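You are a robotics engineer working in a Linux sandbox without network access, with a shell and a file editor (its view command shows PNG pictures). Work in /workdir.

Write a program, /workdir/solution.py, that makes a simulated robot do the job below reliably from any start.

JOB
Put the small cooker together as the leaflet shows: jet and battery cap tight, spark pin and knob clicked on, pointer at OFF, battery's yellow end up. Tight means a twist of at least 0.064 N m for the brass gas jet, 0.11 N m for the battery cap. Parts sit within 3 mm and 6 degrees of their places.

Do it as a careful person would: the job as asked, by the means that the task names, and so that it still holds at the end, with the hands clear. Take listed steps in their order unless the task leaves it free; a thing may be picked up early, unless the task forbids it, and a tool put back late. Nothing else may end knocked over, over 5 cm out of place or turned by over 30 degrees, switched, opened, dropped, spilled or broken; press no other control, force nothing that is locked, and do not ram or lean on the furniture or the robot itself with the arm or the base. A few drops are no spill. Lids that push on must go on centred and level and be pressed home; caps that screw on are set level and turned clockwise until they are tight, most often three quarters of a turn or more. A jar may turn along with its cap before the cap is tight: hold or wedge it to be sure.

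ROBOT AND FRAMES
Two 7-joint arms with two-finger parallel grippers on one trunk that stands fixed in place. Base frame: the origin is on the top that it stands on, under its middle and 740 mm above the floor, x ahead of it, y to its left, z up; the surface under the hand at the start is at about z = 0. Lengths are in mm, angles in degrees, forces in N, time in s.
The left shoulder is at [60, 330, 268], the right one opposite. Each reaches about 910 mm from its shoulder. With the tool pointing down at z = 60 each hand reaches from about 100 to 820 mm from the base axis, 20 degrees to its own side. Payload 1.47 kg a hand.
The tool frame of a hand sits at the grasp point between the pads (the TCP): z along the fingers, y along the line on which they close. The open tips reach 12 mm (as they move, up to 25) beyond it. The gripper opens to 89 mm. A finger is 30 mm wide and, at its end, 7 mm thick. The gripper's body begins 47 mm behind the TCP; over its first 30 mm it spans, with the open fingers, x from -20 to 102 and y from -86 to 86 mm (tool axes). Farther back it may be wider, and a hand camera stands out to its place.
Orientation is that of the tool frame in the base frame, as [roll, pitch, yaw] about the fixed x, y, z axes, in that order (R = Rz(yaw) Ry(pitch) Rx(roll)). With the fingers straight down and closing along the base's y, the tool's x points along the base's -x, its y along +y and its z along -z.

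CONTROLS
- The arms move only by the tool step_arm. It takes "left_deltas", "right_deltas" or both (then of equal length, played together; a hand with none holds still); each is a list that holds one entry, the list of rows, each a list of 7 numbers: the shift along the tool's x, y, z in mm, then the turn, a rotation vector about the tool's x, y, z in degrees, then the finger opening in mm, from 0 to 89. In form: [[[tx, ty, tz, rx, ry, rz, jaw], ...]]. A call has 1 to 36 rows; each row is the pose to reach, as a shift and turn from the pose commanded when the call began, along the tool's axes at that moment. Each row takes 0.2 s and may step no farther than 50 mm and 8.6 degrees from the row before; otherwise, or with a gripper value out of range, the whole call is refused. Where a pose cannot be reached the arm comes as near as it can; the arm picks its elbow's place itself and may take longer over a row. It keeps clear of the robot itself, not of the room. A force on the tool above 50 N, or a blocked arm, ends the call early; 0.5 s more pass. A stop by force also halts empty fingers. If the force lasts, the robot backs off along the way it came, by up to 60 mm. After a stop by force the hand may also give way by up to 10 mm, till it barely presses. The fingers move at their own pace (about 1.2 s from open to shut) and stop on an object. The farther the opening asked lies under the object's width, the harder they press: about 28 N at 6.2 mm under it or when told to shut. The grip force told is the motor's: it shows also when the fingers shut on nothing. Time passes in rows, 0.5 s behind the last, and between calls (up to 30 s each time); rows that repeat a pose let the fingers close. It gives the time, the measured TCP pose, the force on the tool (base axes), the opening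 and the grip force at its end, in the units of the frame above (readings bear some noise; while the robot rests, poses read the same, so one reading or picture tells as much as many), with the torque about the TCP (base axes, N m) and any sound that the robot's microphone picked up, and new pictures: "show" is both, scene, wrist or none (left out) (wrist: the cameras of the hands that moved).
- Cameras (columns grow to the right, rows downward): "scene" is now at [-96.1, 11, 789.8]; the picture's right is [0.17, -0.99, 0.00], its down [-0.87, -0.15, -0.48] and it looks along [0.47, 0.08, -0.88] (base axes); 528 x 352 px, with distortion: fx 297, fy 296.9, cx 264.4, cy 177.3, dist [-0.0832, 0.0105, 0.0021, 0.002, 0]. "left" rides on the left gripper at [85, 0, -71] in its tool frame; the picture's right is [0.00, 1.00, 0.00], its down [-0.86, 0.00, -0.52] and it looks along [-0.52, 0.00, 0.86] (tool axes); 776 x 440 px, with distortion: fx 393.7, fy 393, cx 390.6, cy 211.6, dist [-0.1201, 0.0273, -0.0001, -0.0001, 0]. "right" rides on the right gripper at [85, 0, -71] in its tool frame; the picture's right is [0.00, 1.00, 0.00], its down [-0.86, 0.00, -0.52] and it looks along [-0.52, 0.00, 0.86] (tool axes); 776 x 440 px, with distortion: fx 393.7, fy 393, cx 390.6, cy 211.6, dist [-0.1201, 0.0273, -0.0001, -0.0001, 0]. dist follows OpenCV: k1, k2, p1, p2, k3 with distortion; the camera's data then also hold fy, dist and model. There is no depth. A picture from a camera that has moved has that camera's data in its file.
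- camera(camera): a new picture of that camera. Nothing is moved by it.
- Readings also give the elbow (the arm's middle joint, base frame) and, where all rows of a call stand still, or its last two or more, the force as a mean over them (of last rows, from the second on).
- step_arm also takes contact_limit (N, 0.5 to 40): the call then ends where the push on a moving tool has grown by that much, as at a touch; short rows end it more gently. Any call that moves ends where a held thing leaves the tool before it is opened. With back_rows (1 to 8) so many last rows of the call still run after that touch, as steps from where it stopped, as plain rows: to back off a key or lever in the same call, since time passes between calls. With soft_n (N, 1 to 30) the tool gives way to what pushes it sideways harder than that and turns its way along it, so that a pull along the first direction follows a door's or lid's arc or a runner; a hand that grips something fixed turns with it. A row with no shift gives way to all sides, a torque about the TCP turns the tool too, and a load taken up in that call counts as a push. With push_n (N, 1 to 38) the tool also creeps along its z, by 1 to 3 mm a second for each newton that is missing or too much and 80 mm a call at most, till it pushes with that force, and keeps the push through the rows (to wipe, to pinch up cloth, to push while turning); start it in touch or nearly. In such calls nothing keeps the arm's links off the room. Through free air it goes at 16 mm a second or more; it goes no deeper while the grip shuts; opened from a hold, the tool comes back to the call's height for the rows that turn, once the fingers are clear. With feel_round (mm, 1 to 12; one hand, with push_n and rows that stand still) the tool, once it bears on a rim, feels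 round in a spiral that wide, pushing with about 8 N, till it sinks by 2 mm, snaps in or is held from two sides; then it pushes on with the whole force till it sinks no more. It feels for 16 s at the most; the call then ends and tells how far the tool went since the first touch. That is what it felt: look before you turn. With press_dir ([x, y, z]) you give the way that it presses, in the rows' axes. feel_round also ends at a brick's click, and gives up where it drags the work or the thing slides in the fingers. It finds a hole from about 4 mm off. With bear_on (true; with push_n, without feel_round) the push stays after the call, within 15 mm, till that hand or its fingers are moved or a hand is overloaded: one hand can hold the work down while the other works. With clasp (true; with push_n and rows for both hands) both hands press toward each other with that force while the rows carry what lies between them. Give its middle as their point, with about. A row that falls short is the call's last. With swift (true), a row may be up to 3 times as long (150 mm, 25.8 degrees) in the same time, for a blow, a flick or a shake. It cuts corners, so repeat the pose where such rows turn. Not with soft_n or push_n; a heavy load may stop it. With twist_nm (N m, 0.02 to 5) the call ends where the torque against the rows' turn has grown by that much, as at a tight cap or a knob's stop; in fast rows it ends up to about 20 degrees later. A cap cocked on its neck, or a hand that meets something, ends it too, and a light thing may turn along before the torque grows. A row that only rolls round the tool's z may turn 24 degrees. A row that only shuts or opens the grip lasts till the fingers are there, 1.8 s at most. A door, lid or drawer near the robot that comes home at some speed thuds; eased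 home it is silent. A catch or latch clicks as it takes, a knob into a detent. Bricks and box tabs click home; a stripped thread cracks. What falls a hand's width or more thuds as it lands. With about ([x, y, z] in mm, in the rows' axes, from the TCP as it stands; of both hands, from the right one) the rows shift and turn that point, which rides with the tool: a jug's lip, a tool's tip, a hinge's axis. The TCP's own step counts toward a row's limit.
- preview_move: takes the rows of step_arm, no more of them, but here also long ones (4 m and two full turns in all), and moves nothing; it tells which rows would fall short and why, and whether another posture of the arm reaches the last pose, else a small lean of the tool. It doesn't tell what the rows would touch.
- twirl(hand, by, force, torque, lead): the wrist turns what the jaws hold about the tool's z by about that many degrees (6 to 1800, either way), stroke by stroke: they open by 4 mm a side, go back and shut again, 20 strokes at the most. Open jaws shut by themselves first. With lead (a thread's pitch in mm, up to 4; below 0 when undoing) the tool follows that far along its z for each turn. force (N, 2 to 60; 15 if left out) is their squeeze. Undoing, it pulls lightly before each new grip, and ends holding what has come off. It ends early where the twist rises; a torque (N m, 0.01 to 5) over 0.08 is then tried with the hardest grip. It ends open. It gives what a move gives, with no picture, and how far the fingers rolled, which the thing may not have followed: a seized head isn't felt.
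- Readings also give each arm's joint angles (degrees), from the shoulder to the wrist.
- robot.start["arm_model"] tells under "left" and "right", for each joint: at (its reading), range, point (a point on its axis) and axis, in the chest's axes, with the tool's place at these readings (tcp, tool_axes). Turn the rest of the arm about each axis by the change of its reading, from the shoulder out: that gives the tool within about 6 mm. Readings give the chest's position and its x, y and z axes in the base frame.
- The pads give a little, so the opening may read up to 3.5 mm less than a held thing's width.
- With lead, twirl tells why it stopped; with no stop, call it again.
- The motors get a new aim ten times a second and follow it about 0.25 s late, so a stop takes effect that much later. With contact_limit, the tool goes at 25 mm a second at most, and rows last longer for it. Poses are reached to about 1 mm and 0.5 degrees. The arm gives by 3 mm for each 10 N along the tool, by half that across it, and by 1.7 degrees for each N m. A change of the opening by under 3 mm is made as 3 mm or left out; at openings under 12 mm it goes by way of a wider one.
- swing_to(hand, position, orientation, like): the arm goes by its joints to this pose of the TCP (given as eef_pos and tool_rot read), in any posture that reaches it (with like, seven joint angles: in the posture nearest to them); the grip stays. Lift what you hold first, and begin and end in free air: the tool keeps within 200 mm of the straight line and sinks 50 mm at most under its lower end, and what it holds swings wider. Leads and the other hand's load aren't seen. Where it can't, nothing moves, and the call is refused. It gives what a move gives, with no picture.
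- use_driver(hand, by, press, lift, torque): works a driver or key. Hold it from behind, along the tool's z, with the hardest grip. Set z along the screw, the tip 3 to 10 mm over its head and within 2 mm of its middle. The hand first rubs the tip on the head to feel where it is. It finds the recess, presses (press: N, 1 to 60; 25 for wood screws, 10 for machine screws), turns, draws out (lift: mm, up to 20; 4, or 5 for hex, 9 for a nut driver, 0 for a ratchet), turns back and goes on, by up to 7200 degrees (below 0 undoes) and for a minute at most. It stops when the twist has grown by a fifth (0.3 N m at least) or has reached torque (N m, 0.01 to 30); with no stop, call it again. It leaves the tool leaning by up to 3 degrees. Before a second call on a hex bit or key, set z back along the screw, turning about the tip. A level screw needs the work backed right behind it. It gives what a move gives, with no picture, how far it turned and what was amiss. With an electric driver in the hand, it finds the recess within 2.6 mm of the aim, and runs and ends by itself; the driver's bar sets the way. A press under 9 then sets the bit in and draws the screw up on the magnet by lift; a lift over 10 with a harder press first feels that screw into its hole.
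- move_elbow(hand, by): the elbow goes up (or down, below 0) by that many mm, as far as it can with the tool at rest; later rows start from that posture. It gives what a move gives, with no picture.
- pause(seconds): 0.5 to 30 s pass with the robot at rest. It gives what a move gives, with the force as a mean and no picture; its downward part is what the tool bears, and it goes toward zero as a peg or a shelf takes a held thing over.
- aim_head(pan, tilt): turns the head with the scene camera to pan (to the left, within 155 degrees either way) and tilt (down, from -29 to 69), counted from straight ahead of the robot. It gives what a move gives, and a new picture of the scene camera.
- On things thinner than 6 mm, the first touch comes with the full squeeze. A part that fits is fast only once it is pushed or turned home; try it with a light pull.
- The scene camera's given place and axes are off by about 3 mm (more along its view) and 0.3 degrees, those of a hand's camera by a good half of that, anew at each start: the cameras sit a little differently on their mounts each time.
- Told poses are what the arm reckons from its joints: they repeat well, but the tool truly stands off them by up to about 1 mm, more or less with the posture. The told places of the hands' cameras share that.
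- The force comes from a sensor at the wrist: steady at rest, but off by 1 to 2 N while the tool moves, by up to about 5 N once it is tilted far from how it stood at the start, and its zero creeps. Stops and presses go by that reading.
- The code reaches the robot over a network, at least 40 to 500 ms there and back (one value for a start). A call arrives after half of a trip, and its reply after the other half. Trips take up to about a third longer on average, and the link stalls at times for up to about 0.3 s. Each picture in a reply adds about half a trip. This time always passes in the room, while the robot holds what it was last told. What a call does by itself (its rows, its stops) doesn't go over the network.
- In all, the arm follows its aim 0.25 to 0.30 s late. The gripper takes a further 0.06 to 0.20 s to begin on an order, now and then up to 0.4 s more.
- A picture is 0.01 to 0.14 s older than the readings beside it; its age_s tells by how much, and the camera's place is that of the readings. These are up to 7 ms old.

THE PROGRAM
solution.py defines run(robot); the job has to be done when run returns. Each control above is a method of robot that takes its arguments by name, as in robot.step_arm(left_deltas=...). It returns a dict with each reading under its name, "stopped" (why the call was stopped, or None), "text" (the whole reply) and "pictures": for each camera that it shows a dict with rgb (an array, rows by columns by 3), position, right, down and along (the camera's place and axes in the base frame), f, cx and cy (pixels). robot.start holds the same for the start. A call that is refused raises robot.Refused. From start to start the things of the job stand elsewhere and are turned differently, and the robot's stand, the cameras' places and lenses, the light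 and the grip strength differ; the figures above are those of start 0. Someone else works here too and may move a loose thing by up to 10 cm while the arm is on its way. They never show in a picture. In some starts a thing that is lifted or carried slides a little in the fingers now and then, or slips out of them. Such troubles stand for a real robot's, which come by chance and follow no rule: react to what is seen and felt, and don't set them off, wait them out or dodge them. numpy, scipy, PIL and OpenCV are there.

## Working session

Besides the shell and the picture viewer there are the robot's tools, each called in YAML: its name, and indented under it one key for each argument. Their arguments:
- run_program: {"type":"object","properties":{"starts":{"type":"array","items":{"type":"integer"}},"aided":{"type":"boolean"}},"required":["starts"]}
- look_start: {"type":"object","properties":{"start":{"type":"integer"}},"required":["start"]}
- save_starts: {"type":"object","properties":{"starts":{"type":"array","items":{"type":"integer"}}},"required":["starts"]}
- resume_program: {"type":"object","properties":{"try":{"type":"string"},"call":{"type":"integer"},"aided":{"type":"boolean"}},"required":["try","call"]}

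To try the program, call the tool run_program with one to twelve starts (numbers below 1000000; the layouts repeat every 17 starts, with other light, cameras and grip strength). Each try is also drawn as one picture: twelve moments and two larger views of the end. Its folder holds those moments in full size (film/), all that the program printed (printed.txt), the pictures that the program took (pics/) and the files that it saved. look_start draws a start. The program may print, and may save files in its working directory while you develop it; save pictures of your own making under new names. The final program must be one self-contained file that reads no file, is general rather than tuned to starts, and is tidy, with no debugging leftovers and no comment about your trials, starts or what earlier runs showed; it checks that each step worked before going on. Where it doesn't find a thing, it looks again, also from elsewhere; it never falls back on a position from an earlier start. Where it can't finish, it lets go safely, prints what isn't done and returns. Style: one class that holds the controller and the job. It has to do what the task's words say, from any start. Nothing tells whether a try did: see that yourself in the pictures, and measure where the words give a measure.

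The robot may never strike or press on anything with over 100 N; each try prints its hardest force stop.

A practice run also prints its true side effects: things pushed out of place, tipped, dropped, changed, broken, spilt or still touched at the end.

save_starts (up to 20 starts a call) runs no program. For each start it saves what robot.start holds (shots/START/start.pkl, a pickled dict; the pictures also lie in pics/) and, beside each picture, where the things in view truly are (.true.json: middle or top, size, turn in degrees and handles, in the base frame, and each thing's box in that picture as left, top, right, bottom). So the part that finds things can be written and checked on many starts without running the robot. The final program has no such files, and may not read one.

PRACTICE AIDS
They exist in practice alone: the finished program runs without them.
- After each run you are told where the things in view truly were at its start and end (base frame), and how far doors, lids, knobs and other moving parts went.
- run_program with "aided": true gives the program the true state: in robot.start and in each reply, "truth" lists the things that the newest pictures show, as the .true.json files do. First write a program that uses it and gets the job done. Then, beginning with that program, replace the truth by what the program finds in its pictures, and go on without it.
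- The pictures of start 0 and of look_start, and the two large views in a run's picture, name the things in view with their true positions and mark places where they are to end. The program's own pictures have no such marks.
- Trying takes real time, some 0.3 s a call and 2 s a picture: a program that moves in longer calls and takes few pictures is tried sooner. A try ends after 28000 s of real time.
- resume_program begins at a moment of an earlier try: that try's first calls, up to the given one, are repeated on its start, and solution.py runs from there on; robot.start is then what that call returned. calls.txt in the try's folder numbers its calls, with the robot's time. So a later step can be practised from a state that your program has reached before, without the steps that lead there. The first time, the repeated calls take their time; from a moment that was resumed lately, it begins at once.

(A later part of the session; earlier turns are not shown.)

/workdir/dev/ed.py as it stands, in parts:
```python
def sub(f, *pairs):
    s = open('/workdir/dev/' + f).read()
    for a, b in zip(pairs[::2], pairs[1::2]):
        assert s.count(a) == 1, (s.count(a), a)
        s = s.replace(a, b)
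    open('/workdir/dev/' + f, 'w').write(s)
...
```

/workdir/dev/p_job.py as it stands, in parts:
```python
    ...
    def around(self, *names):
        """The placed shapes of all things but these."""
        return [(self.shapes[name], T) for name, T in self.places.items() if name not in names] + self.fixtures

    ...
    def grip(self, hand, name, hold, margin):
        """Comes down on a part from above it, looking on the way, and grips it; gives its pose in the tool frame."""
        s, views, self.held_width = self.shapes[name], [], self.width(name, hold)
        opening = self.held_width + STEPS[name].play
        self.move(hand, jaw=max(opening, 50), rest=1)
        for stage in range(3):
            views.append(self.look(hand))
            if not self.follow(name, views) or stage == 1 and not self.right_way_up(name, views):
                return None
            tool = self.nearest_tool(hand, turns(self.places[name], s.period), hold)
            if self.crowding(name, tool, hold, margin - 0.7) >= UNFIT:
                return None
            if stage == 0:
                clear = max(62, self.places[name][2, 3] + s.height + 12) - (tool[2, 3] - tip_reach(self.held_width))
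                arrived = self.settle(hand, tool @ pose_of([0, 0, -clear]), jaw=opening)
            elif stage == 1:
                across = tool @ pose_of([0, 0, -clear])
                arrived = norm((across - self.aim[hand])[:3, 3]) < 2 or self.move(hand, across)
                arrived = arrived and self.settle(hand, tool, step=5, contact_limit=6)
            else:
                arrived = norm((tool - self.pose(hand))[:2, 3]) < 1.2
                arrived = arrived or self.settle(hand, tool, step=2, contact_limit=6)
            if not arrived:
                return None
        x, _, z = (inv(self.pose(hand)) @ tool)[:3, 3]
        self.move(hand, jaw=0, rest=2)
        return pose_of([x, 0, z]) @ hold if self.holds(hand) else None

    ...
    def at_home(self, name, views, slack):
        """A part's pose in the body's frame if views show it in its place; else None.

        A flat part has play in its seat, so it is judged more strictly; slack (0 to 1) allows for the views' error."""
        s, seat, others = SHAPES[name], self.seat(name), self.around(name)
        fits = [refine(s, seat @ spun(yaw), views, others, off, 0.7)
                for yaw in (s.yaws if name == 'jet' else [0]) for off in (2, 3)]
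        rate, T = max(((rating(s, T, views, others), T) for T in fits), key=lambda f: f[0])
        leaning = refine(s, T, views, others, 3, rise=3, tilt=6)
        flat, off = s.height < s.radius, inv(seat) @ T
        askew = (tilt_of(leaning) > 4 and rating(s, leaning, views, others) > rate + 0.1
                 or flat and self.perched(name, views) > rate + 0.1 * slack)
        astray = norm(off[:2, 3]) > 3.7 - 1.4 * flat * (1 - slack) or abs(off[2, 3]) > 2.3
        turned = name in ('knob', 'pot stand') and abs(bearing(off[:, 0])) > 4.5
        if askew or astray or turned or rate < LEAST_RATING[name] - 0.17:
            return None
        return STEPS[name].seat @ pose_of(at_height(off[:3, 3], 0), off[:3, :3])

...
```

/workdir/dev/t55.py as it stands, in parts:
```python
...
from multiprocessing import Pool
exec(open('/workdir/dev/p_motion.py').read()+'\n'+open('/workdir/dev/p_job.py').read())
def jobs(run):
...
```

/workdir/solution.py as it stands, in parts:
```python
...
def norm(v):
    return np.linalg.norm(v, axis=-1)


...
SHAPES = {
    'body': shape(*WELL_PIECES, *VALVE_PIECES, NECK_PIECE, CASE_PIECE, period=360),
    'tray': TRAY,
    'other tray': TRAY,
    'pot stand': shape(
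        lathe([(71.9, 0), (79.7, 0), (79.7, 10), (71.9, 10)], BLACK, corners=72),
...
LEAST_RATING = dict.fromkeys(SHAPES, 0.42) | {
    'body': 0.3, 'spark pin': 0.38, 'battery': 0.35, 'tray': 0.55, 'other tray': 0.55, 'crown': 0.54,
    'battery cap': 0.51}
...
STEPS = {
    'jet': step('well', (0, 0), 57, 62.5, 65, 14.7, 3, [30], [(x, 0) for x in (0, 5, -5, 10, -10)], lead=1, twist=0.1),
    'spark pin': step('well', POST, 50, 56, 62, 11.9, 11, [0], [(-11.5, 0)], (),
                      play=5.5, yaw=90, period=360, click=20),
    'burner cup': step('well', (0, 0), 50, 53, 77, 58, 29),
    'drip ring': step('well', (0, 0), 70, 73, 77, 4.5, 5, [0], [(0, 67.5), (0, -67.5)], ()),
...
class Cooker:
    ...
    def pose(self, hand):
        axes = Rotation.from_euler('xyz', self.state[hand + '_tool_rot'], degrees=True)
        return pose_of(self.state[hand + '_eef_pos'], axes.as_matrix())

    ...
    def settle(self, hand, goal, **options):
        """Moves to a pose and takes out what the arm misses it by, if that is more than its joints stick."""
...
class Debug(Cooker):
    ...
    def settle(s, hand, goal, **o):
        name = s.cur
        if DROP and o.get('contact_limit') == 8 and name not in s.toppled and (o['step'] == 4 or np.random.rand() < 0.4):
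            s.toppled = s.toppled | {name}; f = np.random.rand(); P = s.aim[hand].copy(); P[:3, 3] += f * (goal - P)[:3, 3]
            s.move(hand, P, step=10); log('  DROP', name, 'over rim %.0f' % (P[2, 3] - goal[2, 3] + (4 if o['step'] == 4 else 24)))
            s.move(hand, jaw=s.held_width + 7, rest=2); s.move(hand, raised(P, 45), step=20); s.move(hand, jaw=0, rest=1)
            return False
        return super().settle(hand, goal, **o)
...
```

```bash
cd /workdir/dev; cat > /tmp/e.py <<'EOF'
import sys; sys.path.insert(0,'/workdir/dev')
from ed import sub
f='/workdir/dev/p_job.py'
sub(f,"""                arrived = arrived and self.settle(hand, tool, step=5, contact_limit=6)
""","""                arrived = arrived and self.settle(hand, tool, step=5, contact_limit=6)
                arrived = arrived or norm((tool - self.pose(hand))[:3, 3]) < 1.5
""")
sub(f,"""        A flat part has play in its seat, so it is judged more strictly; slack (0 to 1) allows for the views' error.\"\"\"
        s, seat, others = SHAPES[name], self.seat(name), self.around(name)
""","""        Loose and flat parts are judged more strictly, less so as slack (0 to 1) allows for the views' error.\"\"\"
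        s, step, seat, others = SHAPES[name], STEPS[name], self.seat(name), self.around(name)
""")
sub(f,"""        if askew or astray or turned or rate < LEAST_RATING[name] - 0.17:
            return None
        return STEPS[name].seat @ pose_of""","""        unlike = rate < LEAST_RATING[name] - 0.05 - 0.12 * (1 if step.click or step.lead else slack)
        if askew or astray or turned or unlike:
            return None
        return step.seat @ pose_of""")
EOF
cat ed.py; python3 /tmp/e.py; ./mk final; awk 'length>120' ../solution.py; wc ../solution.py; grep -n "debug\|print(" ../solution.py; cp ../solution.py final_061.py
```

```text
def sub(f, *pairs):
    s = open('/workdir/dev/' + f).read()
    for a, b in zip(pairs[::2], pairs[1::2]):
        assert s.count(a) == 1, (s.count(a), a)
        s = s.replace(a, b)
    open('/workdir/dev/' + f, 'w').write(s)
def between(f, a, b, new):
    s = open('/workdir/dev/' + f).read()
    i = s.index(a); j = s.index(b, i) if b else len(s)
    open('/workdir/dev/' + f, 'w').write(s[:i] + new + s[j:])
 1626 11091 85179 ../solution.py
1614:            print('Stopped: %s. Not done: %s.' % (trouble, ', '.join(name for name in STEPS if name not in self.done)))
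Traceback (most recent call last):
  File "/tmp/e.py", line 4, in <module>
    sub(f,"""                arrived = arrived and self.settle(hand, tool, step=5, contact_limit=6)
    ~~~^^^^^^^^^^^^^^^^^^^^^^^^^^^^^^^^^^^^^^^^^^^^^^^^^^^^^^^^^^^^^^^^^^^^^^^^^^^^^^^^^^^^^^^^^^^^
    ""","""                arrived = arrived and self.settle(hand, tool, step=5, contact_limit=6)
    ^^^^^^^^^^^^^^^^^^^^^^^^^^^^^^^^^^^^^^^^^^^^^^^^^^^^^^^^^^^^^^^^^^^^^^^^^^^^^^^^^^^^^^^^^^^^^
                    arrived = arrived or norm((tool - self.pose(hand))[:3, 3]) < 1.5
                    ^^^^^^^^^^^^^^^^^^^^^^^^^^^^^^^^^^^^^^^^^^^^^^^^^^^^^^^^^^^^^^^^
    """)
    ^^^^
  File "/workdir/dev/ed.py", line 2, in sub
    s = open('/workdir/dev/' + f).read()
        ~~~~^^^^^^^^^^^^^^^^^^^^^
FileNotFoundError: [Errno 2] No such file or directory: '/workdir/dev//workdir/dev/p_job.py'
```

```bash
cd /workdir/dev; sed -i "s#f='/workdir/dev/p_job.py'#f='p_job.py'#" /tmp/e.py; python3 /tmp/e.py; ./mk final; awk 'length>120' ../solution.py; wc ../solution.py; grep -n "debug\|print(" ../solution.py; cp ../solution.py final_061.py; mkdir -p bak61; cp p_*.py debug.py bak61/; diff bak59/p_job.py p_job.py
```

```text
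 1628 11113 85340 ../solution.py
1616:            print('Stopped: %s. Not done: %s.' % (trouble, ', '.join(name for name in STEPS if name not in self.done)))
298a299
>                 arrived = arrived or norm((tool - self.pose(hand))[:3, 3]) < 1.5
533,534c534,535
<         A flat part has play in its seat, so it is judged more strictly; slack (0 to 1) allows for the views' error."""
<         s, seat, others = SHAPES[name], self.seat(name), self.around(name)
---
>         Loose and flat parts are judged more strictly, less so as slack (0 to 1) allows for the views' error."""
>         s, step, seat, others = SHAPES[name], STEPS[name], self.seat(name), self.around(name)
544c545,546
<         if askew or astray or turned or rate < LEAST_RATING[name] - 0.17:
---
>         unlike = rate < LEAST_RATING[name] - 0.05 - 0.12 * (1 if step.click or step.lead else slack)
>         if askew or astray or turned or unlike:
546c548
<         return STEPS[name].seat @ pose_of(at_height(off[:3, 3], 0), off[:3, :3])
---
>         return step.seat @ pose_of(at_height(off[:3, 3], 0), off[:3, :3])
```

run_program:
  starts: [3424,3425,3426,3427,3428,3429,3430,3431,3432,3433,3434,3435]

```text
start 3424: the program ran to its end; ended at 786 s after 359 calls; force stops 0; side effects: none; picture: runs/061_start3424/film.png
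truly, at the start (base frame, mm): small cooker body middle [261.0, 97.0, 45.0], turned -173.0 degrees; burner cup middle [155.0, 509.0, 21.0], turned 98.0 degrees; drip ring middle [402.0, -216.0, 10.0], turned -96.0 degrees; brass flame ring middle [253.0, 382.0, 14.0], turned -90.0 degrees; burner crown middle [253.0, 308.0, 13.0], turned -90.0 degrees; round pot stand middle [398.0, 390.0, 29.0], turned -90.0 degrees; knob collar middle [236.0, -148.0, 9.0], turned 135.0 degrees; ignition battery middle [435.0, -335.0, 29.0], turned -96.0 degrees; brass gas jet middle [296.0, -321.0, 14.0], turned 84.0 degrees; spark pin middle [366.0, -328.0, 26.0], turned 84.0 degrees; flame knob middle [260.0, -229.0, 18.0], turned -30.0 degrees; battery cap middle [232.0, -315.0, 17.0], turned 84.0 degrees; fittings tray middle [345.0, -241.0, 9.0], turned -96.0 degrees; leaflet middle [618.0, 85.0, 133.0], turned -90.0 degrees; burner tray middle [353.0, 390.0, 7.0], turned -90.0 degrees
truly, at the end (base frame, mm): small cooker body middle [262.0, 96.0, 45.0], turned -173.0 degrees; burner cup middle [319.0, 104.0, 71.0], turned 82.0 degrees; drip ring middle [318.0, 104.0, 76.0], turned -36.0 degrees; brass flame ring middle [319.0, 104.0, 94.0], turned 129.0 degrees; burner crown middle [318.0, 104.0, 105.0], turned -75.0 degrees; round pot stand middle [319.0, 104.0, 95.0], turned -172.0 degrees; knob collar middle [174.0, 138.0, 75.0], turned 135.0 degrees; spark pin middle [323.0, 67.0, 72.0], turned 161.0 degrees; flame knob middle [173.0, 137.0, 93.0], turned -173.0 degrees; battery cap middle [187.0, 31.0, 83.0], turned 100.0 degrees; burner tray middle [353.0, 390.0, 7.0], turned -90.0 degrees; fittings tray middle [345.0, -241.0, 9.0], turned -96.0 degrees;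 leaflet middle [618.0, 85.0, 133.0], turned -90.0 degrees

start 3425: the program ran to its end; ended at 382 s after 191 calls; force stops 0; side effects: none; picture: runs/061_start3425/film.png
truly, at the start (base frame, mm): small cooker body middle [215.0, 16.0, 45.0], turned -86.0 degrees; burner cup middle [72.0, 466.0, 21.0], turned 91.0 degrees; drip ring middle [332.0, -281.0, 10.0], turned -89.0 degrees; brass flame ring middle [180.0, 342.0, 14.0], turned 150.0 degrees; burner crown middle [200.0, 265.0, 13.0], turned -90.0 degrees; round pot stand middle [344.0, 348.0, 29.0], turned -90.0 degrees; knob collar middle [192.0, -240.0, 9.0], turned -89.0 degrees; ignition battery middle [378.0, -395.0, 29.0], turned -89.0 degrees; brass gas jet middle [238.0, -396.0, 14.0], turned 91.0 degrees; spark pin middle [308.0, -396.0, 26.0], turned 91.0 degrees; flame knob middle [223.0, -306.0, 18.0], turned 100.0 degrees; battery cap middle [173.0, -397.0, 17.0], turned 91.0 degrees; leaflet middle [570.0, -36.0, 133.0], turned -88.0 degrees; fittings tray middle [278.0, -311.0, 9.0], turned -89.0 degrees; burner tray middle [299.0, 348.0, 7.0], turned -90.0 degrees
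truly, at the end (base frame, mm): small cooker body middle [215.0, 16.0, 45.0], turned -86.0 degrees; burner cup middle [72.0, 466.0, 21.0], turned 91.0 degrees; drip ring middle [332.0, -281.0, 10.0], turned -89.0 degrees; brass flame ring middle [180.0, 342.0, 14.0], turned 150.0 degrees; burner crown middle [200.0, 265.0, 13.0], turned -90.0 degrees; round pot stand middle [344.0, 348.0, 29.0], turned -90.0 degrees; knob collar middle [192.0, -240.0, 9.0], turned -89.0 degrees; ignition battery middle [378.0, -395.0, 29.0], turned -89.0 degrees; brass gas jet middle [168.0, -352.0, 14.0], turned 72.0 degrees; spark pin middle [308.0, -396.0, 26.0], turned 91.0 degrees; flame knob middle [223.0, -306.0, 18.0], turned 100.0 degrees; battery cap middle [173.0, -397.0, 17.0], turned 91.0 degrees; burner tray middle [299.0, 348.0, 7.0], turned -90.0 degrees; fittings tray middle [278.0, -311.0, 9.0], turned -89.0 degrees
Stopped: the jet would not go into its place. Not done: jet, spark pin, burner cup, drip ring, flame ring, crown, collar, knob, battery, battery cap, pot stand.

start 3426: the program ran to its end; ended at 798 s after 386 calls; force stops 0; side effects: none; picture: runs/061_start3426/film.png
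truly, at the start (base frame, mm): small cooker body middle [307.0, 177.0, 45.0], turned -7.0 degrees; burner cup middle [62.0, 579.0, 21.0], turned -17.0 degrees; drip ring middle [387.0, -126.0, 10.0], turned -104.0 degrees; burner crown middle [253.0, 408.0, 13.0], turned -90.0 degrees; round pot stand middle [398.0, 490.0, 29.0], turned -90.0 degrees; knob collar middle [244.0, -54.0, 9.0], turned -149.0 degrees; ignition battery middle [402.0, -249.0, 29.0], turned -104.0 degrees; brass gas jet middle [267.0, -215.0, 14.0], turned 76.0 degrees; spark pin middle [335.0, -232.0, 26.0], turned 76.0 degrees; flame knob middle [251.0, -136.0, 18.0], turned -54.0 degrees; battery cap middle [204.0, -199.0, 17.0], turned 76.0 degrees; burner tray middle [353.0, 490.0, 7.0], turned -90.0 degrees; leaflet middle [619.0, 225.0, 133.0], turned -90.0 degrees; fittings tray middle [326.0, -142.0, 9.0], turned -104.0 degrees
truly, at the end (base frame, mm): small cooker body middle [307.0, 177.0, 45.0], turned -7.0 degrees; burner cup middle [250.0, 184.0, 71.0], turned -77.0 degrees; drip ring middle [251.0, 184.0, 76.0], turned -164.0 degrees; brass flame ring middle [250.0, 184.0, 94.0], turned 150.0 degrees; burner crown middle [250.0, 184.0, 105.0], turned -105.0 degrees; round pot stand middle [250.0, 185.0, 95.0], turned -97.0 degrees; knob collar middle [382.0, 115.0, 75.0], turned -104.0 degrees; spark pin middle [255.0, 221.0, 72.0], turned 60.0 degrees; flame knob middle [382.0, 115.0, 93.0], turned -8.0 degrees; battery cap middle [396.0, 221.0, 83.0], turned 81.0 degrees; burner tray middle [353.0, 490.0, 7.0], turned -90.0 degrees; fittings tray middle [326.0, -142.0, 9.0], turned -104.0 degrees; leaflet middle [619.0, 225.0, 133.0], turned -90.0 degrees

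start 3427: the program ran to its end; ended at 754 s after 384 calls; force stops 0; side effects: none; picture: runs/061_start3427/film.png
truly, at the start (base frame, mm): small cooker body middle [307.0, -127.0, 45.0], turned 22.0 degrees; burner cup middle [253.0, 268.0, 25.0], turned -90.0 degrees; drip ring middle [371.0, -394.0, 10.0], turned 74.0 degrees; brass flame ring middle [88.0, 200.0, 10.0], turned 180.0 degrees; burner crown middle [253.0, 108.0, 13.0], turned -90.0 degrees; round pot stand middle [398.0, 190.0, 29.0], turned -90.0 degrees; knob collar middle [231.0, -370.0, 9.0], turned 102.0 degrees; ignition battery middle [447.0, -531.0, 29.0], turned -92.0 degrees; brass gas jet middle [308.0, -527.0, 14.0], turned 88.0 degrees; spark pin middle [378.0, -529.0, 26.0], turned 88.0 degrees; flame knob middle [224.0, -450.0, 18.0], turned 49.0 degrees; battery cap middle [243.0, -525.0, 17.0], turned 88.0 degrees; leaflet middle [618.0, -115.0, 133.0], turned -90.0 degrees; burner tray middle [353.0, 190.0, 7.0], turned -90.0 degrees
truly, at the end (base frame, mm): small cooker body middle [307.0, -127.0, 45.0], turned 22.0 degrees; burner cup middle [254.0, -148.0, 71.0], turned -105.0 degrees; drip ring middle [254.0, -148.0, 76.0], turned 73.0 degrees; brass flame ring middle [254.0, -149.0, 94.0], turned 60.0 degrees; burner crown middle [254.0, -149.0, 105.0], turned -151.0 degrees; round pot stand middle [254.0, -149.0, 95.0], turned -158.0 degrees; knob collar middle [403.0, -144.0, 75.0], turned -168.0 degrees; spark pin middle [240.0, -114.0, 72.0], turned 90.0 degrees; flame knob middle [403.0, -144.0, 93.0], turned 23.0 degrees; battery cap middle [363.0, -45.0, 83.0], turned -166.0 degrees; fittings tray middle [350.0, -443.0, 9.0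], turned -92.0 degrees; burner tray middle [353.0, 190.0, 7.0], turned -90.0 degrees

start 3428: the program ran to its end; ended at 813 s after 388 calls; force stops 0; side effects: none; picture: runs/061_start3428/film.png
truly, at the start (base frame, mm): small cooker body middle [315.0, -132.0, 45.0], turned -89.0 degrees; burner cup middle [132.0, 184.0, 21.0], turned -163.0 degrees; drip ring middle [412.0, -417.0, 10.0], turned -103.0 degrees; brass flame ring middle [230.0, 289.0, 15.0], turned -102.0 degrees; burner crown middle [253.0, 108.0, 13.0], turned -90.0 degrees; round pot stand middle [398.0, 190.0, 29.0], turned -90.0 degrees; knob collar middle [259.0, -381.0, 9.0], turned -94.0 degrees; ignition battery middle [432.0, -551.0, 29.0], turned -94.0 degrees; brass gas jet middle [292.0, -541.0, 14.0], turned 86.0 degrees; spark pin middle [362.0, -546.0, 26.0], turned 86.0 degrees; flame knob middle [279.0, -467.0, 18.0], turned -168.0 degrees; battery cap middle [228.0, -536.0, 17.0], turned 86.0 degrees; leaflet middle [628.0, -104.0, 133.0], turned -89.0 degrees; burner tray middle [353.0, 190.0, 7.0], turned -90.0 degrees
truly, at the end (base frame, mm): small cooker body middle [315.0, -133.0, 45.0], turned -89.0 degrees; burner cup middle [314.0, -75.0, 71.0], turned 122.0 degrees; drip ring middle [313.0, -75.0, 76.0], turned -14.0 degrees; brass flame ring middle [315.0, -75.0, 94.0], turned -43.0 degrees; burner crown middle [314.0, -75.0, 105.0], turned -135.0 degrees; round pot stand middle [314.0, -75.0, 95.0], turned -89.0 degrees; knob collar middle [264.0, -216.0, 75.0], turned -109.0 degrees; spark pin middle [351.0, -74.0, 72.0], turned -110.0 degrees; flame knob middle [265.0, -216.0, 93.0], turned -89.0 degrees; battery cap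 middle [372.0, -214.0, 83.0], turned -149.0 degrees; fittings tray middle [338.0, -459.0, 9.0], turned -94.0 degrees; burner tray middle [353.0, 190.0, 7.0], turned -90.0 degrees

start 3429: the program ran to its end; ended at 752 s after 384 calls; force stops 0; side effects: none; picture: runs/061_start3429/film.png
truly, at the start (base frame, mm): small cooker body middle [248.0, 85.0, 45.0], turned -171.0 degrees; drip ring middle [358.0, -210.0, 10.0], turned -90.0 degrees; brass flame ring middle [197.0, 398.0, 14.0], turned -90.0 degrees; burner crown middle [197.0, 324.0, 13.0], turned -90.0 degrees; round pot stand middle [343.0, 405.0, 29.0], turned -90.0 degrees; knob collar middle [182.0, -160.0, 9.0], turned 23.0 degrees; ignition battery middle [403.0, -325.0, 29.0], turned -90.0 degrees; brass gas jet middle [263.0, -325.0, 14.0], turned 90.0 degrees; spark pin middle [333.0, -325.0, 26.0], turned 90.0 degrees; flame knob middle [218.0, -250.0, 18.0], turned -40.0 degrees; battery cap middle [198.0, -325.0, 17.0], turned 90.0 degrees; leaflet middle [571.0, 72.0, 133.0], turned -92.0 degrees; fittings tray middle [303.0, -240.0, 9.0], turned -90.0 degrees; burner tray middle [298.0, 405.0, 7.0], turned -90.0 degrees
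truly, at the end (base frame, mm): small cooker body middle [248.0, 85.0, 45.0], turned -171.0 degrees; burner cup middle [305.0, 94.0, 71.0], turned 68.0 degrees; drip ring middle [305.0, 94.0, 76.0], turned -15.0 degrees; brass flame ring middle [305.0, 94.0, 94.0], turned 90.0 degrees; burner crown middle [305.0, 93.0, 105.0], turned -166.0 degrees; round pot stand middle [305.0, 94.0, 95.0], turned -171.0 degrees; knob collar middle [159.0, 124.0, 75.0], turned 84.0 degrees; spark pin middle [311.0, 57.0, 72.0], turned -144.0 degrees; flame knob middle [159.0, 124.0, 93.0], turned -171.0 degrees; battery cap middle [175.0, 18.0, 83.0], turned -178.0 degrees; burner tray middle [298.0, 405.0, 7.0], turned -90.0 degrees; fittings tray middle [303.0, -240.0, 9.0], turned -90.0 degrees

start 3430: the program ran to its end; ended at 786 s after 369 calls; force stops 0; side effects: none; picture: runs/061_start3430/film.png
truly, at the start (base frame, mm): small cooker body middle [237.0, -111.0, 45.0], turned 174.0 degrees; drip ring middle [403.0, -415.0, 10.0], turned -118.0 degrees; brass flame ring middle [49.0, 194.0, 10.0], turned 169.0 degrees; burner crown middle [253.0, 108.0, 13.0], turned -90.0 degrees; round pot stand middle [398.0, 190.0, 29.0], turned -90.0 degrees; knob collar middle [262.0, -364.0, 9.0], turned 20.0 degrees; ignition battery middle [441.0, -541.0, 29.0], turned -91.0 degrees; brass gas jet middle [301.0, -538.0, 14.0], turned 89.0 degrees; spark pin middle [371.0, -540.0, 26.0], turned 89.0 degrees; flame knob middle [258.0, -462.0, 18.0], turned -41.0 degrees; battery cap middle [236.0, -536.0, 17.0], turned 89.0 degrees; leaflet middle [629.0, -113.0, 133.0], turned -89.0 degrees; burner tray middle [353.0, 190.0, 7.0], turned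 -90.0 degrees
truly, at the end (base frame, mm): small cooker body middle [237.0, -111.0, 45.0], turned 174.0 degrees; burner cup middle [294.0, -118.0, 71.0], turned -42.0 degrees; drip ring middle [295.0, -118.0, 76.0], turned -43.0 degrees; brass flame ring middle [294.0, -117.0, 94.0], turned 63.0 degrees; burner crown middle [294.0, -118.0, 105.0], turned -149.0 degrees; round pot stand middle [295.0, -117.0, 95.0], turned -96.0 degrees; knob collar middle [161.0, -50.0, 75.0], turned -23.0 degrees; spark pin middle [290.0, -155.0, 72.0], turned -177.0 degrees; flame knob middle [161.0, -51.0, 93.0], turned 174.0 degrees; battery cap middle [149.0, -158.0, 83.0], turned 120.0 degrees; fittings tray middle [344.0, -454.0, 9.0], turned -91.0 degrees; burner tray middle [353.0, 190.0, 7.0], turned -90.0 degrees

start 3431: the program ran to its end; ended at 914 s after 414 calls; force stops 0; side effects: none; picture: runs/061_start3431/film.png
truly, at the start (base frame, mm): small cooker body middle [357.0, 166.0, 45.0], turned 97.0 degrees; burner cup middle [85.0, 641.0, 21.0], turned 64.0 degrees; drip ring middle [408.0, -126.0, 10.0], turned -90.0 degrees; brass flame ring middle [62.0, 506.0, 10.0], turned -178.0 degrees; burner crown middle [253.0, 408.0, 13.0], turned -90.0 degrees; round pot stand middle [398.0, 490.0, 29.0], turned -90.0 degrees; knob collar middle [289.0, -90.0, 9.0], turned 48.0 degrees; ignition battery middle [454.0, -241.0, 29.0], turned -90.0 degrees; spark pin middle [384.0, -242.0, 26.0], turned 90.0 degrees; flame knob middle [231.0, -178.0, 18.0], turned 108.0 degrees; battery cap middle [249.0, -242.0, 17.0], turned 90.0 degrees; leaflet middle [626.0, 173.0, 133.0], turned -89.0 degrees; burner tray middle [353.0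, 490.0, 7.0], turned -90.0 degrees; fittings tray middle [353.0, -157.0, 9.0], turned -90.0 degrees
truly, at the end (base frame, mm): small cooker body middle [358.0, 167.0, 45.0], turned 97.0 degrees; burner cup middle [365.0, 110.0, 71.0], turned 49.0 degrees; drip ring middle [366.0, 110.0, 76.0], turned -58.0 degrees; brass flame ring middle [365.0, 110.0, 94.0], turned 59.0 degrees; burner crown middle [365.0, 109.0, 105.0], turned -90.0 degrees; round pot stand middle [366.0, 108.0, 95.0], turned -83.0 degrees; knob collar middle [400.0, 254.0, 75.0], turned 63.0 degrees; spark pin middle [327.0, 105.0, 72.0], turned 156.0 degrees; flame knob middle [399.0, 255.0, 93.0], turned 97.0 degrees; battery cap middle [293.0, 242.0, 83.0], turned 81.0 degrees; burner tray middle [353.0, 490.0, 7.0], turned -90.0 degrees; fittings tray middle [353.0, -157.0, 9.0], turned -90.0 degrees; leaflet middle [626.0, 173.0, 133.0], turned -89.0 degrees

start 3432: the program ran to its end; ended at 817 s after 368 calls; force stops 0; side effects: none; picture: runs/061_start3432/film.png
truly, at the start (base frame, mm): small cooker body middle [277.0, 29.0, 45.0], turned -179.0 degrees; burner cup middle [142.0, 420.0, 21.0], turned -5.0 degrees; drip ring middle [418.0, -249.0, 10.0], turned -93.0 degrees; brass flame ring middle [261.0, 464.0, 14.0], turned 67.0 degrees; burner crown middle [253.0, 308.0, 13.0], turned -90.0 degrees; round pot stand middle [398.0, 390.0, 29.0], turned -90.0 degrees; knob collar middle [281.0, -200.0, 9.0], turned -93.0 degrees; ignition battery middle [458.0, -366.0, 29.0], turned -93.0 degrees; brass gas jet middle [318.0, -359.0, 14.0], turned 87.0 degrees; spark pin middle [388.0, -362.0, 26.0], turned 87.0 degrees; flame knob middle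 [249.0, -263.0, 18.0], turned 173.0 degrees; battery cap middle [253.0, -356.0, 17.0], turned 87.0 degrees; leaflet middle [624.0, 99.0, 133.0], turned -92.0 degrees; fittings tray middle [362.0, -276.0, 9.0], turned -93.0 degrees; burner tray middle [353.0, 390.0, 7.0], turned -90.0 degrees
truly, at the end (base frame, mm): small cooker body middle [277.0, 29.0, 45.0], turned -179.0 degrees; burner cup middle [334.0, 30.0, 71.0], turned 8.0 degrees; drip ring middle [333.0, 30.0, 76.0], turned -33.0 degrees; brass flame ring middle [334.0, 30.0, 94.0], turned -9.0 degrees; burner crown middle [333.0, 30.0, 105.0], turned -90.0 degrees; round pot stand middle [334.0, 30.0, 95.0], turned -178.0 degrees; knob collar middle [193.0, 78.0, 75.0], turned -42.0 degrees; spark pin middle [335.0, -8.0, 72.0], turned 154.0 degrees; flame knob middle [193.0, 78.0, 93.0], turned -178.0 degrees; battery cap middle [196.0, -29.0, 83.0], turned 133.0 degrees; burner tray middle [353.0, 390.0, 7.0], turned -90.0 degrees; fittings tray middle [362.0, -276.0, 9.0], turned -93.0 degrees

start 3433: the program ran to its end; ended at 1020 s after 510 calls; force stops 0; side effects: none; picture: runs/061_start3433/film.png
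truly, at the start (base frame, mm): small cooker body middle [274.0, -15.0, 45.0], turned -170.0 degrees; burner cup middle [221.0, 435.0, 21.0], turned 137.0 degrees; drip ring middle [406.0, -308.0, 10.0], turned -91.0 degrees; brass flame ring middle [219.0, 319.0, 14.0], turned -73.0 degrees; burner crown middle [214.0, 203.0, 13.0], turned -94.0 degrees; round pot stand middle [364.0, 275.0, 29.0], turned -94.0 degrees; knob collar middle [241.0, -243.0, 9.0], turned -73.0 degrees; ignition battery middle [449.0, -424.0, 29.0], turned -91.0 degrees; brass gas jet middle [309.0, -422.0, 14.0], turned 89.0 degrees; spark pin middle [379.0, -423.0, 26.0], turned 89.0 degrees; flame knob middle [223.0, -361.0, 18.0], turned 159.0 degrees; battery cap middle [244.0, -421.0, 17.0], turned 89.0 degrees; fittings tray middle [351.0, -337.0, 9.0], turned -91.0 degrees; leaflet middle [620.0, 114.0, 133.0], turned -92.0 degrees; burner tray middle [319.0, 278.0, 7.0], turned -94.0 degrees
truly, at the end (base frame, mm): small cooker body middle [274.0, -15.0, 45.0], turned -170.0 degrees; burner cup middle [331.0, -4.0, 71.0], turned 17.0 degrees; drip ring middle [331.0, -5.0, 76.0], turned -31.0 degrees; brass flame ring middle [331.0, -4.0, 94.0], turned -43.0 degrees; burner crown middle [332.0, -5.0, 105.0], turned -96.0 degrees; round pot stand middle [331.0, -5.0, 95.0], turned -80.0 degrees; knob collar middle [184.0, 23.0, 75.0], turned 135.0 degrees; spark pin middle [337.0, -41.0, 72.0], turned -155.0 degrees; flame knob middle [184.0, 22.0, 93.0], turned -170.0 degrees; battery cap middle [203.0, -83.0, 83.0], turned 167.0 degrees; fittings tray middle [351.0, -337.0, 9.0], turned -91.0 degrees; burner tray middle [319.0, 278.0, 7.0], turned -94.0 degrees; leaflet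 middle [620.0, 114.0, 133.0], turned -92.0 degrees

start 3434: the program ran to its end; ended at 975 s after 443 calls; force stops 0; side effects: none; picture: runs/061_start3434/film.png
truly, at the start (base frame, mm): small cooker body middle [281.0, 83.0, 45.0], turned -87.0 degrees; burner cup middle [224.0, 508.0, 25.0], turned -26.0 degrees; drip ring middle [380.0, -249.0, 10.0], turned -102.0 degrees; brass flame ring middle [222.0, 401.0, 14.0], turned 79.0 degrees; burner crown middle [238.0, 327.0, 13.0], turned -92.0 degrees; round pot stand middle [386.0, 403.0, 29.0], turned -92.0 degrees; knob collar middle [223.0, -148.0, 9.0], turned -176.0 degrees; ignition battery middle [400.0, -371.0, 29.0], turned -102.0 degrees; spark pin middle [332.0, -356.0, 26.0], turned 78.0 degrees; flame knob middle [235.0, -258.0, 18.0], turned -52.0 degrees; battery cap middle [200.0, -328.0, 17.0], turned 78.0 degrees; leaflet middle [621.0, 71.0, 133.0], turned -87.0 degrees; burner tray middle [341.0, 405.0, 7.0], turned -92.0 degrees; fittings tray middle [320.0, -267.0, 9.0], turned -102.0 degrees
truly, at the end (base frame, mm): small cooker body middle [281.0, 83.0, 45.0], turned -87.0 degrees; drip ring middle [279.0, 140.0, 76.0], turned -44.0 degrees; brass flame ring middle [278.0, 140.0, 94.0], turned -72.0 degrees; burner crown middle [278.0, 140.0, 105.0], turned -17.0 degrees; round pot stand middle [279.0, 140.0, 95.0], turned -88.0 degrees; knob collar middle [233.0, -2.0, 75.0], turned -131.0 degrees; spark pin middle [316.0, 142.0, 72.0], turned -157.0 degrees; flame knob middle [233.0, -2.0, 93.0], turned -87.0 degrees; battery cap middle [340.0, 3.0, 83.0], turned -173.0 degrees; burner tray middle [341.0, 405.0, 7.0], turned -92.0 degrees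; fittings tray middle [320.0, -267.0, 9.0], turned -102.0 degrees

start 3435: the program ran to its end; ended at 818 s after 421 calls; force stops 0; side effects: none; picture: runs/061_start3435/film.png
truly, at the start (base frame, mm): small cooker body middle [282.0, 131.0, 45.0], turned -84.0 degrees; burner cup middle [161.0, 584.0, 21.0], turned -49.0 degrees; drip ring middle [334.0, -160.0, 10.0], turned -87.0 degrees; brass flame ring middle [181.0, 435.0, 14.0], turned 69.0 degrees; burner crown middle [203.0, 358.0, 13.0], turned -90.0 degrees; round pot stand middle [348.0, 440.0, 29.0], turned -90.0 degrees; knob collar middle [195.0, -115.0, 9.0], turned -81.0 degrees; ignition battery middle [385.0, -272.0, 29.0], turned -87.0 degrees; brass gas jet middle [245.0, -279.0, 14.0], turned 93.0 degrees; spark pin middle [315.0, -276.0, 26.0], turned 93.0 degrees; flame knob middle [196.0, -206.0, 18.0], turned -37.0 degrees; battery cap middle [180.0, -282.0, 17.0], turned 93.0 degrees; burner tray middle [303.0, 440.0, 7.0], turned -90.0 degrees; leaflet middle [576.0, 82.0, 133.0], turned -89.0 degrees; fittings tray middle [281.0, -192.0, 9.0], turned -87.0 degrees
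truly, at the end (base frame, mm): small cooker body middle [282.0, 131.0, 45.0], turned -85.0 degrees; burner cup middle [277.0, 188.0, 71.0], turned 158.0 degrees; drip ring middle [276.0, 189.0, 76.0], turned -85.0 degrees; brass flame ring middle [277.0, 188.0, 94.0], turned 130.0 degrees; burner crown middle [276.0, 189.0, 105.0], turned -135.0 degrees; round pot stand middle [276.0, 188.0, 95.0], turned -84.0 degrees; knob collar middle [237.0, 44.0, 75.0], turned -13.0 degrees; spark pin middle [313.0, 192.0, 72.0], turned -151.0 degrees; flame knob middle [238.0, 44.0, 93.0], turned -84.0 degrees; battery cap middle [344.0, 54.0, 83.0], turned 63.0 degrees; burner tray middle [303.0, 440.0, 7.0], turned -90.0 degrees; fittings tray middle [281.0, -192.0, 9.0], turned -87.0 degrees; leaflet middle [576.0, 82.0, 133.0], turned -89.0 degrees
```

View /workdir/runs/061_start3425/film.png

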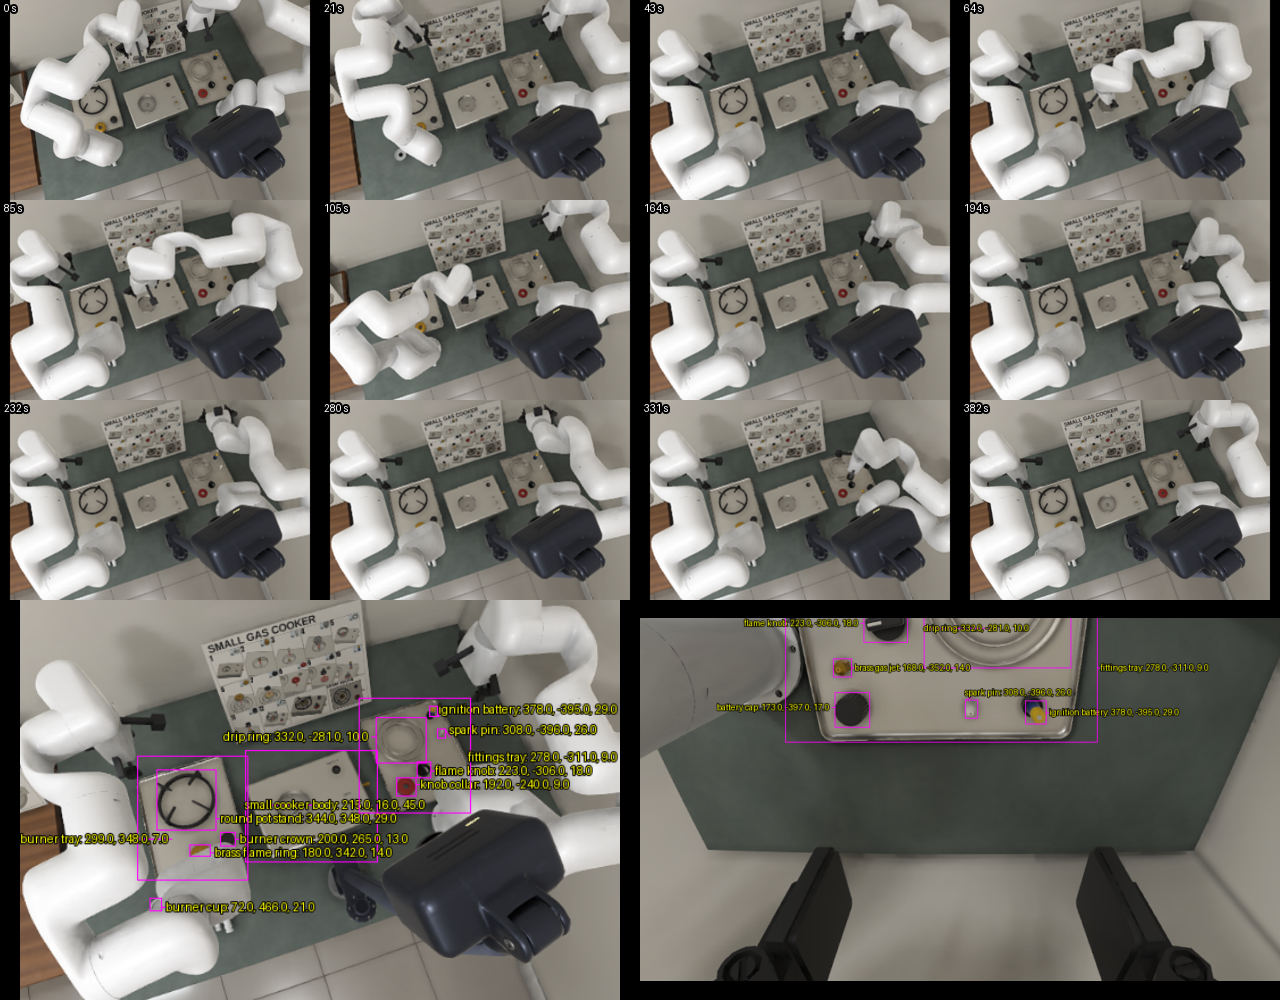

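```bash
cd /workdir/runs/061_start3425; ls; ls pics | tail -30; sed -n 60,200p calls.txt | cut -c1-170
```

```text
calls.txt
film
film.png
pics
printed.txt
solution.py
157_right.json
157_right.png
162_right.json
162_right.png
166_right.json
166_right.png
171_right.json
171_right.png
175_right.json
175_right.png
180_right.json
180_right.png
184_right.json
184_right.png
189_right.json
189_right.png
193_right.json
193_right.png
198_right.json
198_right.png
202_right.json
202_right.png
207_right.json
207_right.png
211_right.json
211_right.png
215_right.json
215_right.png
220_right.json
220_right.png
60 108.6 s swing_to
61 109.8 s step_arm
62 110.1 s camera
63 111.8 s swing_to
64 113.0 s step_arm
65 113.2 s camera
66 116.8 s swing_to
67 118.0 s step_arm
68 118.2 s camera
69 121.8 s swing_to
70 123.0 s step_arm
71 123.2 s camera
72 155.6 s swing_to
73 158.4 s swing_to
74 159.6 s step_arm
75 159.9 s camera
76 162.8 s swing_to
77 163.9 s step_arm
78 164.2 s camera
79 167.3 s swing_to
80 168.5 s step_arm
81 168.8 s camera
82 171.6 s swing_to
83 172.8 s step_arm
84 173.1 s camera
85 176.0 s swing_to
86 177.8 s step_arm
87 178.0 s camera
88 180.1 s step_arm
89 180.4 s camera
90 183.9 s step_arm
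91 184.2 s camera
92 186.0 s step_arm
93 187.4 s step_arm
94 189.4 s step_arm
95 192.1 s swing_to
96 194.3 s step_arm
97 194.5 s camera
98 197.3 s swing_to
99 198.6 s step_arm
100 198.8 s camera
101 202.6 s swing_to
102 203.8 s step_arm
103 204.1 s camera
104 207.0 s swing_to
105 209.6 s swing_to
106 210.8 s step_arm
107 211.1 s camera
108 216.0 s swing_to
109 218.6 s swing_to
110 219.8 s step_arm
111 220.1 s camera
112 223.0 s swing_to
113 225.7 s swing_to
114 226.9 s step_arm
115 227.1 s camera
116 232.0 s swing_to
117 234.7 s swing_to
118 235.9 s step_arm
119 236.1 s camera
120 239.0 s swing_to
121 241.7 s swing_to
122 242.8 s step_arm
123 243.1 s camera
124 247.9 s swing_to
125 250.6 s swing_to
126 251.8 s step_arm
127 252.0 s camera
128 254.9 s swing_to
129 257.6 s swing_to
130 258.8 s step_arm
131 259.0 s camera
132 263.8 s swing_to
133 266.4 s swing_to
134 267.6 s step_arm
135 267.8 s camera
136 270.8 s swing_to
137 273.5 s swing_to
138 274.7 s step_arm
139 274.9 s camera
140 279.9 s swing_to
141 282.6 s swing_to
142 283.8 s step_arm
143 284.0 s camera
144 287.0 s swing_to
145 289.6 s swing_to
146 290.9 s step_arm
147 291.1 s camera
148 295.9 s swing_to
149 298.6 s swing_to
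150 299.8 s step_arm
151 300.1 s camera
152 303.0 s swing_to
153 305.7 s swing_to
154 306.9 s step_arm
155 307.1 s camera
156 312.0 s swing_to
157 314.6 s swing_to
158 315.8 s step_arm
159 316.2 s camera
160 319.1 s swing_to
161 321.8 s swing_to
162 323.0 s step_arm
163 323.2 s camera
164 328.4 s swing_to
165 331.1 s swing_to
166 332.3 s step_arm
167 332.5 s camera
168 335.6 s swing_to
169 338.3 s swing_to
170 339.4 s step_arm
171 339.6 s camera
172 344.8 s swing_to
173 347.5 s swing_to
174 348.6 s step_arm
175 348.9 s camera
176 351.8 s swing_to
177 354.5 s swing_to
178 355.6 s step_arm
179 355.9 s camera
180 360.9 s swing_to
181 363.6 s swing_to
182 364.8 s step_arm
183 365.0 s camera
184 367.9 s swing_to
185 370.6 s swing_to
186 371.8 s step_arm
187 372.0 s camera
188 375.4 s step_arm
189 376.4 s step_arm
190 379.1 s swing_to
191 381.8 s swing_to
```

```bash
cd /workdir/dev; grep -l "next_move\|\.plan(" t*.py; ls ../shots | head -30; cat p_kin.py
```

```text
t25.py
t31.py
t41.py
0
1
10
11
12
13
14
15
16
2
3
4
5
6
7
8
9
# ---------------------------------------------------------------- geometry

def turn(axis, degrees):
    """Rotation matrices about axis 0, 1 or 2, for one angle or an array of them."""
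    a = np.radians(np.asarray(degrees, float))
    i, j = (axis + 1) % 3, (axis + 2) % 3
    m = np.zeros(a.shape + (3, 3))
    m[..., axis, axis] = 1
    m[..., i, i] = m[..., j, j] = np.cos(a)
    m[..., j, i], m[..., i, j] = np.sin(a), -np.sin(a)
    return m


def upright(yaw):
    """Tool pointing down, its camera looking towards the compass direction yaw."""
    return turn(2, yaw) @ np.diag([-1.0, 1.0, -1.0])


def norm(v):
    return np.linalg.norm(v, axis=-1)


def unit(v):
    return v / norm(v)[..., None]


def wrap(degrees, period=360):
    return (degrees + period / 2) % period - period / 2


def bearing(v):
    return np.degrees(np.arctan2(v[..., 1], v[..., 0]))


def heading(degrees):
    return turn(2, degrees)[..., 0]


def at_height(p, z):
    return np.array([p[0], p[1], z], float)


def tip_reach(width):
    """How far the finger tips stand beyond the TCP at an opening."""
    return np.sqrt(55.0 ** 2 - (width / 2 - 9) ** 2) - 30


# ---------------------------------------------------------------- arm kinematics

def other_hand(hand):
    return HANDS[1 - HANDS.index(hand)]


def arm_model(start, hand):
    """Link vectors of an arm with all joints at zero, where its axes run z, y, z, y, z, y, z."""
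    m = start['arm_model'][hand]
    origin, chest = np.array(start['chest position']), np.array(start['chest axes']).T
    R, t, points, axes = chest, origin, [], []
    for point, axis, angle in zip(np.array(m['point']), unit(np.array(m['axis'])), m['at']):
        points.append(R @ point + t)
        axes.append(R @ axis)
        back = Rotation.from_rotvec(-axis * angle, degrees=True).as_matrix()
        t, R = t + R @ (point - back @ point), R @ back
    flat = np.array([1, 0, 1])
    return SimpleNamespace(
        sign=np.sign(np.sum(axes, axis=1)), limits=np.array(m['range']), shoulder=points[0],
        upper=(points[3] - points[0]) * flat, fore=(points[4] - points[3]) * flat,
        hand=(R @ m['tcp'] + t - points[4]) * flat, tool=R @ np.array(m['tool_axes']).T)


def forward(arm, q):
    """TCP, tool axes, elbow and wrist for one posture or an array of them."""
    q = np.moveaxis(q * arm.sign, -1, 0)
    R3 = turn(2, q[0]) @ turn(1, q[1]) @ turn(2, q[2])
    R4 = R3 @ turn(1, q[3])
    R6 = R4 @ turn(2, q[4]) @ turn(1, q[5])
    elbow = arm.shoulder + R3 @ arm.upper
    wrist = elbow + R4 @ arm.fore
    return wrist + R6 @ arm.hand, R6 @ turn(2, q[6]) @ arm.tool, elbow, wrist


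def postures(arm, tool):
    """The postures within the joint limits that reach a pose, sampled over the last joint."""
    q7 = np.arange(-171.0, 172, 3)
    R6 = tool[:3, :3] @ arm.tool.T @ turn(2, -q7)
    span = tool[:3, 3] - R6 @ arm.hand - arm.shoulder
    u, a, b = unit(span), norm(arm.upper), norm(arm.fore)
    found = []
    with np.errstate(invalid='ignore', divide='ignore'):
        q4 = np.degrees(np.arccos((norm(span) ** 2 - a * a - b * b) / (2 * a * b)))
        q4 += bearing(arm.upper[::-2]) - bearing(arm.fore[::-2])
        lean = bearing((arm.upper + turn(1, q4) @ arm.fore)[:, ::-2])
        along = np.sum(u * R6[:, :, 1], axis=1)
        across = R6[:, :, 1] - along[:, None] * u
        c = (-along / np.tan(np.radians(q4 - lean)) / norm(across))[:, None]
        for elbow_side in (1, -1):
            v = c * unit(across) + elbow_side * np.sqrt(1 - c * c) * np.cross(u, unit(across))
            R3 = np.stack([v, np.cross(u, v), u], -1) @ turn(1, -lean)
            M = (R3 @ turn(1, q4)).transpose(0, 2, 1) @ R6
            q5, q6 = np.arctan2(-M[:, 0, 1], M[:, 1, 1]), np.arctan2(-M[:, 2, 0], M[:, 2, 2])
            for s in (1, -1):
                q1, q3 = np.arctan2(s * R3[:, 1, 2], s * R3[:, 0, 2]), np.arctan2(s * R3[:, 2, 1], -s * R3[:, 2, 0])
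                q = np.degrees([q1, s * np.arccos(R3[:, 2, 2]), q3, np.radians(q4), q5, q6, np.radians(q7)])
                found.append(q.T * arm.sign)
        q = np.vstack(found)
        return q[np.all((q > arm.limits[:, 0] + 3) & (q < arm.limits[:, 1] - 3), axis=1)]


def flip_of(q):
    """To which side the wrist is flipped over in postures: -1, 0 or 1."""
    return np.sign(q[..., 4]) * (np.abs(q[..., 4]) - q[..., 5] > 90)


def change(a, b):
    """Cost of going from one posture to others; flipping the wrist tips what the hand holds."""
    return 0.3 * np.abs(b - a).max(-1) + 120 * (flip_of(a) != flip_of(b))
```

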